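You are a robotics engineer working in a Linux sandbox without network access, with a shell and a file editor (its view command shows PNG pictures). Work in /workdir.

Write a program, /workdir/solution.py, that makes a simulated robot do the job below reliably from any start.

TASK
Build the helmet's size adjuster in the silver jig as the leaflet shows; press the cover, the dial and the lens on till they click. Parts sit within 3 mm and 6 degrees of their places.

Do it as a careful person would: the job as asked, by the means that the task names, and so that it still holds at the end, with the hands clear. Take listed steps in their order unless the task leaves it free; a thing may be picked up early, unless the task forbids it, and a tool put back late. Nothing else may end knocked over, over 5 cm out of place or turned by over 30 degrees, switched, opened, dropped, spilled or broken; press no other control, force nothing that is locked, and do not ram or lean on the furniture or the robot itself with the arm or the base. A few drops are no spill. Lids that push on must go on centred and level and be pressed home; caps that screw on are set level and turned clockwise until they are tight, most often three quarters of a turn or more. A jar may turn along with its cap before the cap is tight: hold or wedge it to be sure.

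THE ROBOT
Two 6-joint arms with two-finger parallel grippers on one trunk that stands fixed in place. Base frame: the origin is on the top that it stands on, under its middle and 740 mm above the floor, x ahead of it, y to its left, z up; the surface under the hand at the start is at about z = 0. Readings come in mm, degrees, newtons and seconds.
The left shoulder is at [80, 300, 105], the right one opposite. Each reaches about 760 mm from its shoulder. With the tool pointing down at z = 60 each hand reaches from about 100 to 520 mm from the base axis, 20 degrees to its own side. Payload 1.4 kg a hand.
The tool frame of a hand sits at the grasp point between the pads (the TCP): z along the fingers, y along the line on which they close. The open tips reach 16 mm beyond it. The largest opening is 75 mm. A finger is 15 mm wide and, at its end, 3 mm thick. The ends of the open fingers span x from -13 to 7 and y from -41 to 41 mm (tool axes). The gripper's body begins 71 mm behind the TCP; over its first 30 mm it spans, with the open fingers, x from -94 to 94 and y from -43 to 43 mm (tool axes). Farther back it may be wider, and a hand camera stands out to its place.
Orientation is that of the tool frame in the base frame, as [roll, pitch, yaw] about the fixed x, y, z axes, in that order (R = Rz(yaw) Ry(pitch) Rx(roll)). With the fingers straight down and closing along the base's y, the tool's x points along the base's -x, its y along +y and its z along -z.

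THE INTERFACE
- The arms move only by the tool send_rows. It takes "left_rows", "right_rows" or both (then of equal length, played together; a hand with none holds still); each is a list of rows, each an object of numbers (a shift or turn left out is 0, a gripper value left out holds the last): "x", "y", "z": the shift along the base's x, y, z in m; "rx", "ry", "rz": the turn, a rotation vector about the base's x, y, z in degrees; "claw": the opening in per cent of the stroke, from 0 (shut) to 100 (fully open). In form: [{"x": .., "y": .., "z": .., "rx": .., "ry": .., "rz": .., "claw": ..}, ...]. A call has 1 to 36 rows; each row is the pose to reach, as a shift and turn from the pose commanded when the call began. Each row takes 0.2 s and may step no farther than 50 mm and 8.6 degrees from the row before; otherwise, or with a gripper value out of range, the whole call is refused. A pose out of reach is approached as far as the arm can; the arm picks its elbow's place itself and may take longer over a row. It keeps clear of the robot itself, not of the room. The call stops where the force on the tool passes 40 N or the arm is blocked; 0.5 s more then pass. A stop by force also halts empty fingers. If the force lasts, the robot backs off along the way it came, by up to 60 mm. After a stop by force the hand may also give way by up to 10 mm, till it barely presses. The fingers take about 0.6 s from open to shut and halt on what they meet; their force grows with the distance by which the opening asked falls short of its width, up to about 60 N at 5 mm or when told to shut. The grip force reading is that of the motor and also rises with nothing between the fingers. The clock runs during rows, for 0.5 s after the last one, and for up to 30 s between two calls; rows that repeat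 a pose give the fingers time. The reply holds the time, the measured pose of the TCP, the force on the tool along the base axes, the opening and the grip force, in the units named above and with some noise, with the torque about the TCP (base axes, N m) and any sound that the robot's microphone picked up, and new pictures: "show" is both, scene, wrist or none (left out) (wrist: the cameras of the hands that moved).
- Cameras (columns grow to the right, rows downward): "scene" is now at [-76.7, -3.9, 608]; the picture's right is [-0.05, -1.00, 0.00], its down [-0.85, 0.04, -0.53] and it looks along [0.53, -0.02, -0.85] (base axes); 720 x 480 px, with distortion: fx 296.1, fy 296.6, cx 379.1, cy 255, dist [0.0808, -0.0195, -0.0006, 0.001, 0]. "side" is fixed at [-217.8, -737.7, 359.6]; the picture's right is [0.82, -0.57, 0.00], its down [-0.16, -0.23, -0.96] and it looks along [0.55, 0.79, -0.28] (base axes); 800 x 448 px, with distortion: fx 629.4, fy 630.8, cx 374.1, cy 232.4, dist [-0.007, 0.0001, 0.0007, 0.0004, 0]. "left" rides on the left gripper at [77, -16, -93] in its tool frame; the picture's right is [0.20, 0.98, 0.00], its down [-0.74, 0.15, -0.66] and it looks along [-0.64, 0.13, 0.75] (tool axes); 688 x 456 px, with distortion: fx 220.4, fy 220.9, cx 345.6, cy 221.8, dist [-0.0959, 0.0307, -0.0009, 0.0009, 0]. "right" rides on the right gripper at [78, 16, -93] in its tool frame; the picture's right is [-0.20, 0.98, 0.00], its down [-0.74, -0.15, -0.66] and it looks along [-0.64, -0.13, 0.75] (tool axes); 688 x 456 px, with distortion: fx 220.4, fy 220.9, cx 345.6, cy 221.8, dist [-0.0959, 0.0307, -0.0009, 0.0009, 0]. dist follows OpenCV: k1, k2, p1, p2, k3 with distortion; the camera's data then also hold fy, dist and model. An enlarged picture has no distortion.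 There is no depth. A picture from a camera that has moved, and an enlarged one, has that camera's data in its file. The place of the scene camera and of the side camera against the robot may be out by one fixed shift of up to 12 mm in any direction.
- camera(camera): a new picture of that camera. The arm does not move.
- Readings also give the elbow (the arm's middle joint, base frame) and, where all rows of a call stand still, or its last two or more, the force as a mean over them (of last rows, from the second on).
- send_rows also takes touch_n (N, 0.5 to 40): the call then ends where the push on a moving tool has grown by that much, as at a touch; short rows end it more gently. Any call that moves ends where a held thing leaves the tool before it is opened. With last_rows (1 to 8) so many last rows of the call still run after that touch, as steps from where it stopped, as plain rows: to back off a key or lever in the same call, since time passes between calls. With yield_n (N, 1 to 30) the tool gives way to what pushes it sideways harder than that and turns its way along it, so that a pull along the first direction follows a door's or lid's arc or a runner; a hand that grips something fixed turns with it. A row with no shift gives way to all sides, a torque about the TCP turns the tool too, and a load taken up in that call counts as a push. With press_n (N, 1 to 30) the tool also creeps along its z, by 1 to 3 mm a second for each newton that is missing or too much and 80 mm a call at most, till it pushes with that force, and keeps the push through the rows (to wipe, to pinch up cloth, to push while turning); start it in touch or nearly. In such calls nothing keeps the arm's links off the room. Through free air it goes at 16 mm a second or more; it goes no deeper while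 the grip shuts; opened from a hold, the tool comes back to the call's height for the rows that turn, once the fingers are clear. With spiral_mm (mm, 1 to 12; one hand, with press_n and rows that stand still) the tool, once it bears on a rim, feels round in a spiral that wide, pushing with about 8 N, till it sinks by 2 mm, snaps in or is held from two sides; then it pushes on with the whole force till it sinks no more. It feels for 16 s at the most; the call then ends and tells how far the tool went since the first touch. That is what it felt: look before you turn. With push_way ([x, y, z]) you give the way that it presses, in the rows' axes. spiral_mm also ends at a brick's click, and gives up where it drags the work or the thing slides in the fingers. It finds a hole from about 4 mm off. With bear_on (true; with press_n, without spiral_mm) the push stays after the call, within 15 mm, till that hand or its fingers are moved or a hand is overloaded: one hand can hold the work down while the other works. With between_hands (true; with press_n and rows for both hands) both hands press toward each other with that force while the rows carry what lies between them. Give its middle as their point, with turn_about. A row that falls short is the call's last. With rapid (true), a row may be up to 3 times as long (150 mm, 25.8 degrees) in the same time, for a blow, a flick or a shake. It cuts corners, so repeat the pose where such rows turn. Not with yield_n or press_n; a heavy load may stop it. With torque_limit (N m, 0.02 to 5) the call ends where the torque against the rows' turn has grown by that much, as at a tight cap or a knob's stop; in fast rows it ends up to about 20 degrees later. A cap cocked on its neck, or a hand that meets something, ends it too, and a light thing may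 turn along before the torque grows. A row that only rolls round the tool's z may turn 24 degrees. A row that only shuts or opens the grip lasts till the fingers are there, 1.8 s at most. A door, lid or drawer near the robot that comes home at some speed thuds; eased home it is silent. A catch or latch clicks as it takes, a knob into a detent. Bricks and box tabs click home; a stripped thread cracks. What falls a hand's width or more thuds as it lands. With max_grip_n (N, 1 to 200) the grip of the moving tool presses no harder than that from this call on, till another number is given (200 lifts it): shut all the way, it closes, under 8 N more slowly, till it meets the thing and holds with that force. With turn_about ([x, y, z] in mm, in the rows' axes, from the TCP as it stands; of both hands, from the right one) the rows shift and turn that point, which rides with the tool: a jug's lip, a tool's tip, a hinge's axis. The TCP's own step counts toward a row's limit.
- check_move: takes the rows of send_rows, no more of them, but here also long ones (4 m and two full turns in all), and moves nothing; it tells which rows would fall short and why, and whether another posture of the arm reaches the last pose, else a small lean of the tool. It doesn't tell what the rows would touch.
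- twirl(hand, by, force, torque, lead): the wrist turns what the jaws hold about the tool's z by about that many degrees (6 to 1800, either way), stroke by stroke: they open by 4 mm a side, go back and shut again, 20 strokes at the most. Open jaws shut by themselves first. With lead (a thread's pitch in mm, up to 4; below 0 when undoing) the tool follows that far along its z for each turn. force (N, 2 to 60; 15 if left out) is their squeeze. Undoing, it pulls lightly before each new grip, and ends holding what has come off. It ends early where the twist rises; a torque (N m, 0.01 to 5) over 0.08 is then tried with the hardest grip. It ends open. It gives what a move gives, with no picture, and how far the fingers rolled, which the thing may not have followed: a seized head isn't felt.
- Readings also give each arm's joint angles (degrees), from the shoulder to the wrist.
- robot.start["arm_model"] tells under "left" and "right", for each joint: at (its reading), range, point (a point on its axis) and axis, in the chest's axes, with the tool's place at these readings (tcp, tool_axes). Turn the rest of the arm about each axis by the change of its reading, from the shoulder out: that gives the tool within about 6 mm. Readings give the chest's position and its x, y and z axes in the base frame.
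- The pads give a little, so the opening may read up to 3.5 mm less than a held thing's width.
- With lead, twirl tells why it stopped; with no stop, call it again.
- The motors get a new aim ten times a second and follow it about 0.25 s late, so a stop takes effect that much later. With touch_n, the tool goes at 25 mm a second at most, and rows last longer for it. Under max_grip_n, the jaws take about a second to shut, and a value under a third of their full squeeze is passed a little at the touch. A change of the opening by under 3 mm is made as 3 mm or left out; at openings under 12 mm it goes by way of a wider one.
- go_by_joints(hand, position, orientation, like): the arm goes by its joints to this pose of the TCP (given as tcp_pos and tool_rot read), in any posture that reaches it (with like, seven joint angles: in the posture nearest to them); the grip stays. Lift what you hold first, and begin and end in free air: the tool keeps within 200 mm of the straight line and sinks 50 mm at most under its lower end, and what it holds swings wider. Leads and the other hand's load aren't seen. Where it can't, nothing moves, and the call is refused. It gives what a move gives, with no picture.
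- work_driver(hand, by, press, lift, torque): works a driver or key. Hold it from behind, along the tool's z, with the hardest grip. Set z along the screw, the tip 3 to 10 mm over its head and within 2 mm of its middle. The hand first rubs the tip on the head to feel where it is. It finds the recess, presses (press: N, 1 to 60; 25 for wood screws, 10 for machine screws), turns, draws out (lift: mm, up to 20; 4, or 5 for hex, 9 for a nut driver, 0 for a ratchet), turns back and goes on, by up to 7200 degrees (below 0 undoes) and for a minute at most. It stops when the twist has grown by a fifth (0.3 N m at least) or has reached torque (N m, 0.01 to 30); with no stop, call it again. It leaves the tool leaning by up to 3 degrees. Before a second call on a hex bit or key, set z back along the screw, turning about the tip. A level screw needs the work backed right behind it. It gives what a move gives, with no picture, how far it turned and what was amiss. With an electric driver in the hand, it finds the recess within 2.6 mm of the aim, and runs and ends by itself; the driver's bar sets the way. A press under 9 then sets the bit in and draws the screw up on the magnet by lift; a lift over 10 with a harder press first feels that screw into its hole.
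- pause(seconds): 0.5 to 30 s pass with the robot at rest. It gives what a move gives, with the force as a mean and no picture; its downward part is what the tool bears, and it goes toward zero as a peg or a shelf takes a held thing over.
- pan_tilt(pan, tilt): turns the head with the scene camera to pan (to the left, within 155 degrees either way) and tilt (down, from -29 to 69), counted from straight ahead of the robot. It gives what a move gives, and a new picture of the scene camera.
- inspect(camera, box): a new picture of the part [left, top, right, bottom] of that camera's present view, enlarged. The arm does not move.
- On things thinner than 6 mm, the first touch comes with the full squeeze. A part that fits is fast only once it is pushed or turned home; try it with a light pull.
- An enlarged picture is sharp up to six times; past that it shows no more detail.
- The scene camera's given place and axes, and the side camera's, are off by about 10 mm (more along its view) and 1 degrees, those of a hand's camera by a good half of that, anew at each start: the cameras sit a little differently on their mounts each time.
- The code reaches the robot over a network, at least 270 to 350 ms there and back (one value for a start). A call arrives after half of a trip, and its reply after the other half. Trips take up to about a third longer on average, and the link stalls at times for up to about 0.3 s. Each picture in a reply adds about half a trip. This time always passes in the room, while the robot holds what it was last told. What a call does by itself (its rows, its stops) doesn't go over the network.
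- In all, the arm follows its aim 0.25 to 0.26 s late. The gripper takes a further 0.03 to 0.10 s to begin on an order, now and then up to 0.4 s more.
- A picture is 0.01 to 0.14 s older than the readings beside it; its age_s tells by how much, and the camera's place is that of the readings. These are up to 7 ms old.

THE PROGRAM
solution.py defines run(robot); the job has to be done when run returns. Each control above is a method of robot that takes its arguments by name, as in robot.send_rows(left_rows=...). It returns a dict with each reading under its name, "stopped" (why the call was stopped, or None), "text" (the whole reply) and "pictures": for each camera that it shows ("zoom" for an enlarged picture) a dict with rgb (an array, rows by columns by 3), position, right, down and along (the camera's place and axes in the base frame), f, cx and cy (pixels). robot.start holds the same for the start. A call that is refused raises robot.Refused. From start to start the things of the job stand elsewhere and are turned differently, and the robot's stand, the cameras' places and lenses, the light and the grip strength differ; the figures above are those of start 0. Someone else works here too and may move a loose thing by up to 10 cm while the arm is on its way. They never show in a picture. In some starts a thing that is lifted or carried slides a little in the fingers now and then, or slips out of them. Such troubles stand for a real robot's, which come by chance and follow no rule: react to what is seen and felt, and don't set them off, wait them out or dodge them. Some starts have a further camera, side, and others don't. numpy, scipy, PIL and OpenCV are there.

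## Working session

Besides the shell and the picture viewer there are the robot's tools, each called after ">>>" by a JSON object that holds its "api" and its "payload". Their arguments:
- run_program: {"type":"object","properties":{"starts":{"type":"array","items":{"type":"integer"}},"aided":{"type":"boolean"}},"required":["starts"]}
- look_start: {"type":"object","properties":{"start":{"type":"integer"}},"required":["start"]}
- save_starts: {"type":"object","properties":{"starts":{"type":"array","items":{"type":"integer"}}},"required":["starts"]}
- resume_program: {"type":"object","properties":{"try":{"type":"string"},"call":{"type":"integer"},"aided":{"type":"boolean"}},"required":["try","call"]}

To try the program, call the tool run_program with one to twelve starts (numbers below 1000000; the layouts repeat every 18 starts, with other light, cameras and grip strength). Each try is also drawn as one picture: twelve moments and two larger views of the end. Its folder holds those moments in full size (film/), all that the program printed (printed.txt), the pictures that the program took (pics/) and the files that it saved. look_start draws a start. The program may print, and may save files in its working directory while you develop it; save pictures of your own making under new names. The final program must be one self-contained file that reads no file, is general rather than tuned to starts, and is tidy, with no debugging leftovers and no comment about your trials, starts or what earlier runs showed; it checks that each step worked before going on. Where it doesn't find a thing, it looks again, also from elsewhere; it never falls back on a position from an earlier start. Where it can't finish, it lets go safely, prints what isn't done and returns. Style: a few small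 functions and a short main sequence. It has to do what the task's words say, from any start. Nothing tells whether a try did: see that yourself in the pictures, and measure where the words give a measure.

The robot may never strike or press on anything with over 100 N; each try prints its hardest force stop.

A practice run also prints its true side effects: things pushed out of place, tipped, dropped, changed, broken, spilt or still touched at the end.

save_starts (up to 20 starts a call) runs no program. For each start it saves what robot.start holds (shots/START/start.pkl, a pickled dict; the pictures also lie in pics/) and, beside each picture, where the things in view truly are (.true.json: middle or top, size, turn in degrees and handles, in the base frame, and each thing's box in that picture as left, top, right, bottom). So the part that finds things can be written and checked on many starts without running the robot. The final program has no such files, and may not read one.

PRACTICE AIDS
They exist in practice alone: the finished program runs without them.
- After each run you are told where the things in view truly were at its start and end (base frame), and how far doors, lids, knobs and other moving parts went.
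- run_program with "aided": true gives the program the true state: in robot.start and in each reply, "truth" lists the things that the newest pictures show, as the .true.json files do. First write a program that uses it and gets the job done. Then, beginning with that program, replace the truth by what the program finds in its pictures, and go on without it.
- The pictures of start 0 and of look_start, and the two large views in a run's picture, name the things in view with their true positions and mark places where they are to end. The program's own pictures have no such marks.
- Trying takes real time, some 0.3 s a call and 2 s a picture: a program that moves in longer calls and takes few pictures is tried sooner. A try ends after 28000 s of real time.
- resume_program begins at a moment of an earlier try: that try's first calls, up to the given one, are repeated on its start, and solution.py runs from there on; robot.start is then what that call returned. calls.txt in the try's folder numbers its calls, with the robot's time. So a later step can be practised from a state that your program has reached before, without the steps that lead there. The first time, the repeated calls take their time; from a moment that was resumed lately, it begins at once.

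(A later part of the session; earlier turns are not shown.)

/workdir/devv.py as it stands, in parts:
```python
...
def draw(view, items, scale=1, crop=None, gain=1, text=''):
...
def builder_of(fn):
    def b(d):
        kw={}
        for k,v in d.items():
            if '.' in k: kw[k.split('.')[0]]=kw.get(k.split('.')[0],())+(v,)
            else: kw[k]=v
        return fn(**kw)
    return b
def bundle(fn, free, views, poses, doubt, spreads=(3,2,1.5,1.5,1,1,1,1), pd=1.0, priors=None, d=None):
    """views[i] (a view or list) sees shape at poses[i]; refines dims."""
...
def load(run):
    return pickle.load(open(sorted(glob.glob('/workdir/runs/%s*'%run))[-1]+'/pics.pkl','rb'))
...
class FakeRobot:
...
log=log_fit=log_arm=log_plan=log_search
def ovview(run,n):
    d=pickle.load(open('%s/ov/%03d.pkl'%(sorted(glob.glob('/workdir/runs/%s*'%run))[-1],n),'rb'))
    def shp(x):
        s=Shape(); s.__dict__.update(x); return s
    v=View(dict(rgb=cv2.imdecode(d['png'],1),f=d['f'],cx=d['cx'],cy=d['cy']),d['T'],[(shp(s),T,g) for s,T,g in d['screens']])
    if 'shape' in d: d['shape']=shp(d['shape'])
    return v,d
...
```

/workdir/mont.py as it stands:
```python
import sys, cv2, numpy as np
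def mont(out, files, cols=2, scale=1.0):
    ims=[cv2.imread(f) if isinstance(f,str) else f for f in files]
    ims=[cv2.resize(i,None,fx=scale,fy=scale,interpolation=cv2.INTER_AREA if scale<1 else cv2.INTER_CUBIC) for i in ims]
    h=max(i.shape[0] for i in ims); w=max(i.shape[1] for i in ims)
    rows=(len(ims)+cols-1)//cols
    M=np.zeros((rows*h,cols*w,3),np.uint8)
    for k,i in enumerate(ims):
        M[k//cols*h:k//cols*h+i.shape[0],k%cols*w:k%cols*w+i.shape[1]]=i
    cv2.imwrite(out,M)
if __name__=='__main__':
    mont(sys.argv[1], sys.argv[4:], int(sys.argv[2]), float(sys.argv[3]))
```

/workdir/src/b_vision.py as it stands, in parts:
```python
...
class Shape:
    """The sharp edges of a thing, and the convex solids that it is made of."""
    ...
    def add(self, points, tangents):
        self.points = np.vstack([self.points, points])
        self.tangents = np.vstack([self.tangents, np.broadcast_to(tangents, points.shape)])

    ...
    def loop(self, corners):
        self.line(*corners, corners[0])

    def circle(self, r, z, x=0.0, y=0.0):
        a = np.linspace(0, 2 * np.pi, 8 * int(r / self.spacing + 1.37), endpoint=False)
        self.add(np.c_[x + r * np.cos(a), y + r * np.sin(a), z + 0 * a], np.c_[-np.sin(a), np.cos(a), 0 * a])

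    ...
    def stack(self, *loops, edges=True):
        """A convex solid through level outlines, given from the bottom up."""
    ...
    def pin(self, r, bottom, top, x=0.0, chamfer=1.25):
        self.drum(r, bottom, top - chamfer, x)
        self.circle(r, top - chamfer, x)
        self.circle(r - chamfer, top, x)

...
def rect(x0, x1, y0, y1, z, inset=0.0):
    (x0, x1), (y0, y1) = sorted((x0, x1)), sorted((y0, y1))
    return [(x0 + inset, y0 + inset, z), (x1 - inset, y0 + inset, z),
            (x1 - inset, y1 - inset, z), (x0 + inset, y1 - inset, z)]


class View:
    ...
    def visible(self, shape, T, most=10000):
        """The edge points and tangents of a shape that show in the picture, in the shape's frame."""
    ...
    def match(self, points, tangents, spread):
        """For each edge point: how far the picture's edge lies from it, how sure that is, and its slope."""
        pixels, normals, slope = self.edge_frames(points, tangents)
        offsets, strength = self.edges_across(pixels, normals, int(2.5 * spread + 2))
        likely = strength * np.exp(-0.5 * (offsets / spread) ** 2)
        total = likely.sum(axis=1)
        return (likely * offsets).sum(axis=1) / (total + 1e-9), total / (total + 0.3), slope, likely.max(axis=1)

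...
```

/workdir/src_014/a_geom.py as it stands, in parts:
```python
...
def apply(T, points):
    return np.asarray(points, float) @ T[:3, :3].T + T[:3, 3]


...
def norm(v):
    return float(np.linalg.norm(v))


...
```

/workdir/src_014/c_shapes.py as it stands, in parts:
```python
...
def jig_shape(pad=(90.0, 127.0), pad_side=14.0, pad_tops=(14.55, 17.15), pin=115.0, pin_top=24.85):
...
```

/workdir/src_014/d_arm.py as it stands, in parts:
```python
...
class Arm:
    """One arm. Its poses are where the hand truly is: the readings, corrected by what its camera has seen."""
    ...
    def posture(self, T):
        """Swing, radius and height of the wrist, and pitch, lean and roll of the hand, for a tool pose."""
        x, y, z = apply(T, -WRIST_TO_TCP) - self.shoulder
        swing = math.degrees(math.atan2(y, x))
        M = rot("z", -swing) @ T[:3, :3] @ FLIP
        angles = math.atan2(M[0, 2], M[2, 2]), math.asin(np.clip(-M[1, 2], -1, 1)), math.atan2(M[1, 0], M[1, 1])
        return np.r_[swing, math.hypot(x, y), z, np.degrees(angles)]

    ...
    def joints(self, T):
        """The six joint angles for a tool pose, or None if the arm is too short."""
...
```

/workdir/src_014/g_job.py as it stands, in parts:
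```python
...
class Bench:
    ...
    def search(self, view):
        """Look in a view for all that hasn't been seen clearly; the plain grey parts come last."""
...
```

```bash
cd /workdir && cat > t23.py <<'E'
from devv import *
import re
out=pickle.load(open('runs/016_start12/cm.pkl','rb'))
a=Arm(FakeRobot(12),'right')
for z,pitch,lean,roll,Ts,text in out:
    m=re.search(r'\(row (\d+): ([^;]*);',text)
    if not m: print(z,pitch,lean,roll,'ok'); continue
    k=int(m.group(1))-1; T=Ts[k]; p=a.posture(T)
    # distance of gripper axis points from the base axis
    ds=[norm((apply(T,(x,0,zz))-a.shoulder)[:2]) for x,zz in ((0,0),(0,-71),(0,-100),(-44,-166))]
    ends=[norm((apply(T,(x,0,-85))-a.shoulder)[:2]) for x in (-94,94)]
    j=a.joints(T)
    print('z',z,'pitch',pitch,'lean',lean,'roll',roll,'r',round(p[1]),'h',round(p[2]),m.group(2)[:28],np.round(ds),np.round(ends),None if j is None else np.round(j[1:4]))
E
python t23.py
```

```text
z 8 pitch -16 lean 0 roll 0 r 185 h 75 the arm would meet the robot [189. 169. 161. 185.] [255.  75.] [-19. 147.  36.]
z 8 pitch -16 lean 0 roll 35 r 135 h 73 the arm would meet the robot [148. 129. 121. 135.] [199.  93.] [-34. 155.  43.]
z 8 pitch -16 lean -16 roll 70 r 95 h 50 the arm would meet the robot [149. 122. 111.  95.] [138. 159.] [-46. 164.  46.]
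z 8 pitch -16 lean 0 roll 70 r 110 h 67 the arm would meet the robot [147. 129. 121. 110.] [156. 156.] [-42. 159.  47.]
z 8 pitch -16 lean 16 roll 70 r 120 h 72 the arm would meet the robot [153. 135. 128. 120.] [169. 147.] [-39. 157.  46.]
z 8 pitch -16 lean -16 roll 100 r 95 h 43 the arm would meet the robot [168. 142. 131.  95.] [115. 200.] [-45. 166.  44.]
z 8 pitch -16 lean 0 roll 100 r 125 h 61 the arm would meet the robot [183. 164. 157. 125.] [148. 218.] [-36. 159.  41.]
z 8 pitch -16 lean 16 roll 100 r 125 h 66 the arm would meet the robot [180. 162. 155. 125.] [151. 210.] [-36. 158.  43.]
z 8 pitch 0 lean 0 roll 0 r 205 h 69 the arm would meet the robot [161. 161. 161. 205.] [255.  67.] [ -8. 140.  48.]
z 8 pitch 0 lean 0 roll 35 r 155 h 69 the arm would meet the robot [122. 122. 122. 155.] [198.  90.] [-21. 149.  52.]
z 8 pitch 0 lean -16 roll 70 r 130 h 51 the arm would meet the robot [143. 133. 129. 130.] [149. 169.] [-26. 156.  50.]
z 8 pitch 0 lean 0 roll 70 r 135 h 69 the arm would meet the robot [127. 127. 127. 135.] [159. 157.] [-27. 152.  55.]
z 8 pitch 0 lean 16 roll 70 r 145 h 74 the arm would meet the robot [130. 131. 132. 145.] [176. 141.] [-25. 150.  55.]
z 8 pitch 0 lean -16 roll 100 r 135 h 51 the arm would meet the robot [167. 158. 155. 135.] [129. 221.] [-24. 155.  49.]
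z 8 pitch 0 lean 0 roll 100 r 145 h 69 the arm would meet the robot [159. 159. 159. 145.] [145. 217.] [-24. 151.  53.]
z 8 pitch 0 lean 16 roll 100 r 140 h 75 the arm would meet the robot [148. 148. 149. 140.] [149. 196.] [-26. 150.  56.]
z 8 pitch 16 lean 0 roll 0 r 215 h 51 the arm would meet the robot [127. 146. 154. 215.] [241.  60.] [  2. 137.  58.]
z 8 pitch 16 lean 0 roll 35 r 180 h 53 the arm would meet the robot [103. 122. 130. 180.] [199.  93.] [ -7. 144.  59.]
z 8 pitch 16 lean -16 roll 70 r 160 h 42 the arm would meet the robot [135. 140. 143. 160.] [153. 180.] [-10. 149.  56.]
z 8 pitch 16 lean 0 roll 70 r 165 h 59 the arm would meet the robot [113. 131. 139. 165.] [166. 162.] [-11. 146.  61.]
z 8 pitch 16 lean 16 roll 70 r 175 h 63 the arm would meet the robot [113. 133. 141. 175.] [186. 142.] [ -9. 143.  62.]
z 8 pitch 16 lean -16 roll 100 r 150 h 47 the arm would meet the robot [146. 151. 155. 150.] [119. 223.] [-13. 150.  59.]
z 8 pitch 16 lean 0 roll 100 r 155 h 65 the arm would meet the robot [124. 143. 150. 155.] [134. 207.] [-15. 147.  64.]
z 8 pitch 16 lean 16 roll 100 r 170 h 70 the arm would meet the robot [130. 150. 158. 170.] [160. 194.] [-12. 143.  64.]
z 8 pitch 32 lean 0 roll 0 r 220 h 21 the arm would meet the robot [ 95. 132. 148. 220.] [219.  60.] [ 12. 135.  64.]
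z 8 pitch 32 lean 0 roll 35 r 205 h 25 the arm would meet the robot [ 90. 126. 142. 205.] [199. 103.] [  9. 138.  65.]
z 8 pitch 32 lean -16 roll 70 r 190 h 21 the arm would meet the robot [131. 150. 160. 190.] [158. 195.] [  7. 142.  63.]
z 8 pitch 32 lean 0 roll 70 r 190 h 36 the arm would meet the robot [ 98. 133. 148. 190.] [168. 168.] [  4. 141.  67.]
z 8 pitch 32 lean 16 roll 70 r 215 h 40 the arm would meet the robot [112. 148. 164. 215.] [206. 154.] [  8. 134.  69.]
z 8 pitch 32 lean -16 roll 100 r 175 h 32 the arm would meet the robot [135. 155. 165. 175.] [122. 232.] [  1. 144.  66.]
z 8 pitch 32 lean 0 roll 100 r 175 h 48 the arm would meet the robot [103. 138. 153. 175.] [134. 204.] [ -1. 143.  71.]
z 8 pitch 32 lean 16 roll 100 r 195 h 53 the arm would meet the robot [111. 147. 163. 195.] [169. 188.] [  2. 138.  72.]
z 45 pitch -16 lean 0 roll 0 r 180 h 112 the arm would meet the robot [184. 164. 156. 180.] [250.  70.] [-24. 141.  47.]
z 45 pitch -16 lean 0 roll 35 r 130 h 110 the arm would meet the robot [143. 124. 116. 130.] [194.  90.] [-38. 148.  54.]
45 -16 -16 70 ok
z 45 pitch -16 lean 0 roll 70 r 100 h 104 the arm would meet the robot [138. 119. 112. 100.] [147. 151.] [-47. 152.  59.]
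z 45 pitch -16 lean 16 roll 70 r 105 h 109 the arm would meet the robot [138. 120. 113. 105.] [155. 137.] [-45. 150.  59.]
45 -16 -16 100 ok
z 45 pitch -16 lean 0 roll 100 r 100 h 98 the arm would meet the robot [159. 140. 133. 100.] [124. 199.] [-47. 153.  57.]
z 45 pitch -16 lean 16 roll 100 r 95 h 103 the arm would meet the robot [150. 132. 125.  95.] [126. 185.] [-48. 152.  60.]
z 45 pitch 0 lean 0 roll 0 r 195 h 106 the arm would meet the robot [151. 151. 151. 195.] [245.  57.] [-14. 136.  59.]
z 45 pitch 0 lean 0 roll 35 r 135 h 106 the arm would meet the robot [102. 102. 102. 135.] [178.  82.] [-30. 145.  65.]
z 45 pitch 0 lean -16 roll 70 r 120 h 88 the arm would meet the robot [135. 124. 120. 120.] [139. 164.] [-33. 150.  63.]
z 45 pitch 0 lean 0 roll 70 r 135 h 106 the arm would meet the robot [127. 127. 127. 135.] [159. 157.] [-30. 145.  65.]
z 45 pitch 0 lean 16 roll 70 r 140 h 111 the arm would meet the robot [125. 126. 127. 140.] [171. 138.] [-29. 143.  66.]
z 45 pitch 0 lean -16 roll 100 r 135 h 88 the arm would meet the robot [167. 158. 155. 135.] [129. 221.] [-29. 149.  60.]
z 45 pitch 0 lean 0 roll 100 r 130 h 106 the arm would meet the robot [144. 144. 144. 130.] [131. 205.] [-32. 146.  66.]
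z 45 pitch 0 lean 16 roll 100 r 125 h 112 the arm would meet the robot [133. 134. 135. 125.] [136. 184.] [-33. 145.  68.]
z 45 pitch 16 lean 0 roll 0 r 200 h 88 the arm would meet the robot [112. 131. 139. 200.] [226.  45.] [ -6. 134.  68.]
z 45 pitch 16 lean 0 roll 35 r 170 h 90 the arm would meet the robot [ 93. 112. 120. 170.] [189.  88.] [-14. 140.  70.]
z 45 pitch 16 lean -16 roll 70 r 150 h 79 the arm would meet the robot [128. 131. 134. 150.] [143. 174.] [-18. 145.  68.]
z 45 pitch 16 lean 0 roll 70 r 155 h 96 the arm would meet the robot [103. 122. 129. 155.] [156. 156.] [-18. 141.  73.]
z 45 pitch 16 lean 16 roll 70 r 185 h 100 the arm would meet the robot [123. 143. 151. 185.] [196. 149.] [-11. 135.  72.]
z 45 pitch 16 lean -16 roll 100 r 160 h 84 the arm would meet the robot [154. 160. 164. 160.] [129. 230.] [-16. 143.  69.]
z 45 pitch 16 lean 0 roll 100 r 155 h 102 the arm would meet the robot [124. 143. 150. 155.] [134. 207.] [-19. 140.  74.]
z 45 pitch 16 lean 16 roll 100 r 150 h 107 the arm would meet the robot [110. 130. 138. 150.] [142. 178.] [-20. 140.  76.]
z 45 pitch 32 lean 0 roll 0 r 225 h 58 the arm would meet the robot [100. 137. 153. 225.] [224.  65.] [  8. 130.  74.]
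z 45 pitch 32 lean 0 roll 35 r 210 h 62 the arm would meet the robot [ 95. 131. 146. 210.] [204. 106.] [  4. 133.  75.]
z 45 pitch 32 lean -16 roll 70 r 170 h 58 the arm would meet the robot [116. 132. 142. 170.] [138. 182.] [ -4. 142.  74.]
z 45 pitch 32 lean 0 roll 70 r 185 h 73 the arm would meet the robot [ 94. 129. 143. 185.] [163. 165.] [ -3. 137.  78.]
z 45 pitch 32 lean 16 roll 70 r 220 h 77 the arm would meet the robot [117. 153. 169. 220.] [211. 157.] [  4. 129.  79.]
z 45 pitch 32 lean -16 roll 100 r 180 h 69 the arm would meet the robot [139. 159. 170. 180.] [127. 235.] [ -4. 139.  77.]
z 45 pitch 32 lean 0 roll 100 r 175 h 85 the arm would meet the robot [103. 138. 153. 175.] [134. 204.] [ -7. 137.  81.]
z 45 pitch 32 lean 16 roll 100 r 190 h 90 the arm would meet the robot [106. 142. 158. 190.] [164. 184.] [ -4. 134.  82.]
```

```bash
cd /workdir && cat stats.py && cat > t24.py <<'E'
from devv import *
import re
V=[];P=[]
for run in sorted(glob.glob('runs/01[34]*')):
    if '65' in run: continue
    L=open(run+'/log.txt').read().split('\n')
    for i,l in enumerate(L):
        if l.startswith('  error'):
            n=int(re.search(r'#(\d+)',L[i-1]).group(1))
            v,d=ovview(run[5:],n)
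            if len(d['shape'].solids)==len(jig_shape().solids): V.append(v); P.append(d['seen'])
print(len(V))
def jig2(end=144.,side=39.,ce=1.5,cs=1.5,low=10.5,sx=135.,sy=30.,sr=3.84,sz=12.1):
    pad=(90.0, 127.0); pad_side=14.0; pad_tops=(14.55, 17.15); pin=115.0; pin_top=24.85
    s = Shape()
    s.stack(rect(-end, end, -side, side, 0), rect(-end, end, -side, side, low),rect(-end+ce, end-ce, -side+cs, side-cs, 11.95), edges=False)
    s.loop(rect(-end, end, -side, side, low)); s.loop(rect(-end+ce, end-ce, -side+cs, side-cs, 12))
    for end, top in zip((-1, 1), pad_tops):
        s.stack(*(rect(end * pad[0], end * pad[1], -pad_side, pad_side, z) for z in (12, top)))
        s.pin(2.5, top, pin_top, end * pin)
        for side in (-1, 1):
            s.circle(sr, sz, end * sx, side * sy)
            for x0, x1, y0 in (29, 38.5, 16.5), (38.5, 45, 13):
                block = end * x0, end * x1, side * y0, side * 23
                s.stack(rect(*block, 12), rect(*block, 16.4), rect(*block, 18, inset=1.5))
    return s
d,P=bundle(jig2,['end','side','ce','cs','low'],V,P,(3,3,3,1,1,1))
s=builder_of(jig2)(d)
cv2.imwrite('v/a.png',np.vstack([np.hstack([draw(V[i+j],[(s,P[i+j])],1) for j in (0,1)]) for i in (0,4)]))
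E
python t24.py
```

```text
from devv import *
import re,collections
runs=['011_start39','013_start36','013_start38','013_start40','013_start47']
def views(pat):
    for r in runs:
        for l in open('runs/%s/log.txt'%r):
            m=re.match(r'  #(\d+) (.*?) (\d\.\d\d) ',l)
            if m and re.search(pat,m.group(2)): yield r,int(m.group(1)),m.group(2),float(m.group(3))
if __name__=='__main__':
  ims=[]
  for name,sh in (('housing',housing_shape()),('band',band_shape()),('cover',cover_shape()),('jig',jig_shape())):
    S=np.zeros(len(sh.points)); N=S.copy(); key={tuple(p.round(3)):i for i,p in enumerate(sh.points)}
    for r,n,tag,share in views(name):
        if '38' in r and n>28: continue
        v,d=ovview(r,n); T=d['seen']; p,t=v.visible(d['shape'],T)
        best=v.match(apply(T,p),t@T[:3,:3].T,1.0)[3]
        for q,b in zip(p,best):
            i=key.get(tuple(q.round(3)))
            if i is not None: S[i]+=b; N[i]+=1
    G=collections.defaultdict(lambda:[0,0])
    for p,t,s,n in zip(sh.points,sh.tangents,S,N):
        a=np.abs(t).argmax(); k=('xyz'[a],)+tuple(round(abs(float(p[j])) if name!='band' or j else float(p[j]),1) for j in range(3) if j!=a) if np.abs(t).max()>.999 else ('o',round(abs(float(p[0]))/10)*10,round(float(p[2])))
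        G[k][0]+=s; G[k][1]+=n
    print(name,'  '.join('%s:%.2f(%d)'%(' '.join(map(str,k)),s/n,n) for k,(s,n) in sorted(G.items()) if n>60))
17
end=143.98(0.02)  side=38.78(0.01)  ce=0.02(0.02)  cs=0.01(0.01)  low=11.94(0.01)
share [0.89 0.78 0.81 0.83 0.88 0.79 0.82 0.8  0.84 0.86 0.81 0.78 0.85 0.79 0.8  0.84 0.83]
```

View /workdir/v/a.png

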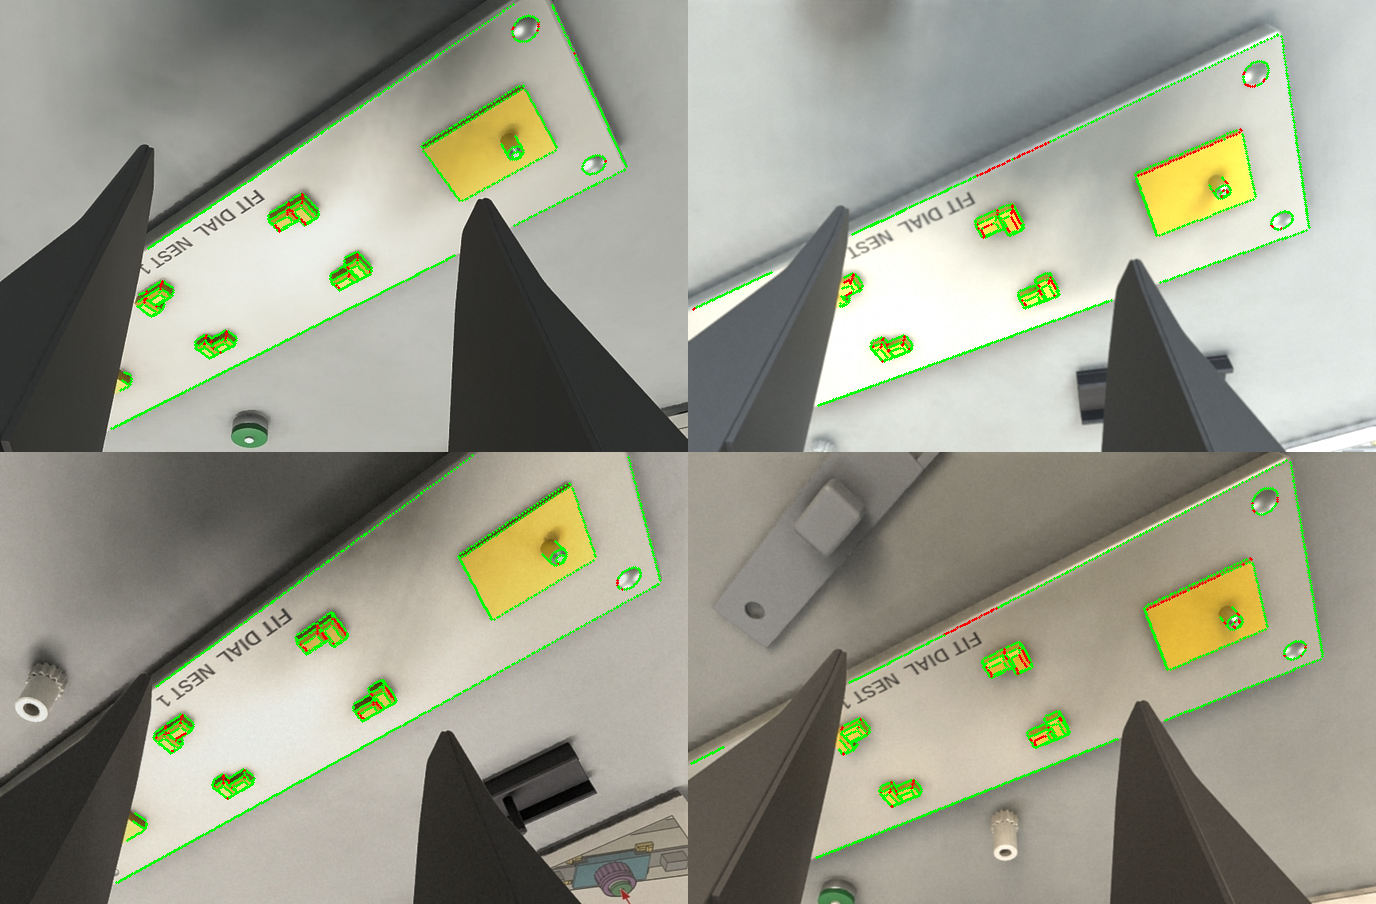

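```bash
cd /workdir && sed -i 's/end=144.,side=39.,ce=1.5,cs=1.5,low=10.5/end=145.2,side=40.,ce=1.2,cs=1.2,low=10.8/; s/(3,3,3,1,1,1))/(3,3,3,1,1,1),spreads=(1,1,1,1),pd=0.5)/' t24.py && cat >> t24.py <<'E'
for z in (12,):
  tot=[0,0,0,0]
  for v,T in zip(V,P):
    p,t=v.visible(s,T); best=v.match(apply(T,p),t@T[:3,:3].T,1.0)[3]
    rim=(np.abs(p[:,1])>38)|(np.abs(p[:,0])>143)
    top=rim&(p[:,2]>11.9); low=rim&(p[:,2]<11.9)
    tot=np.add(tot,[best[top].sum(),top.sum(),best[low].sum(),low.sum()])
  print(tot[0]/tot[1],tot[2]/tot[3],tot)
E
python t24.py
```

```text
17
end=144.43(0.02)  side=39.77(0.01)  ce=0.39(0.02)  cs=1.00(0.01)  low=10.72(0.02)
share [0.85 0.81 0.82 0.8  0.86 0.82 0.83 0.82 0.87 0.81 0.78 0.8  0.88 0.81 0.83 0.82 0.86]
0.8521303862340311 0.8851907289749927 [7241.4  8498.   6652.21 7515.  ]
```

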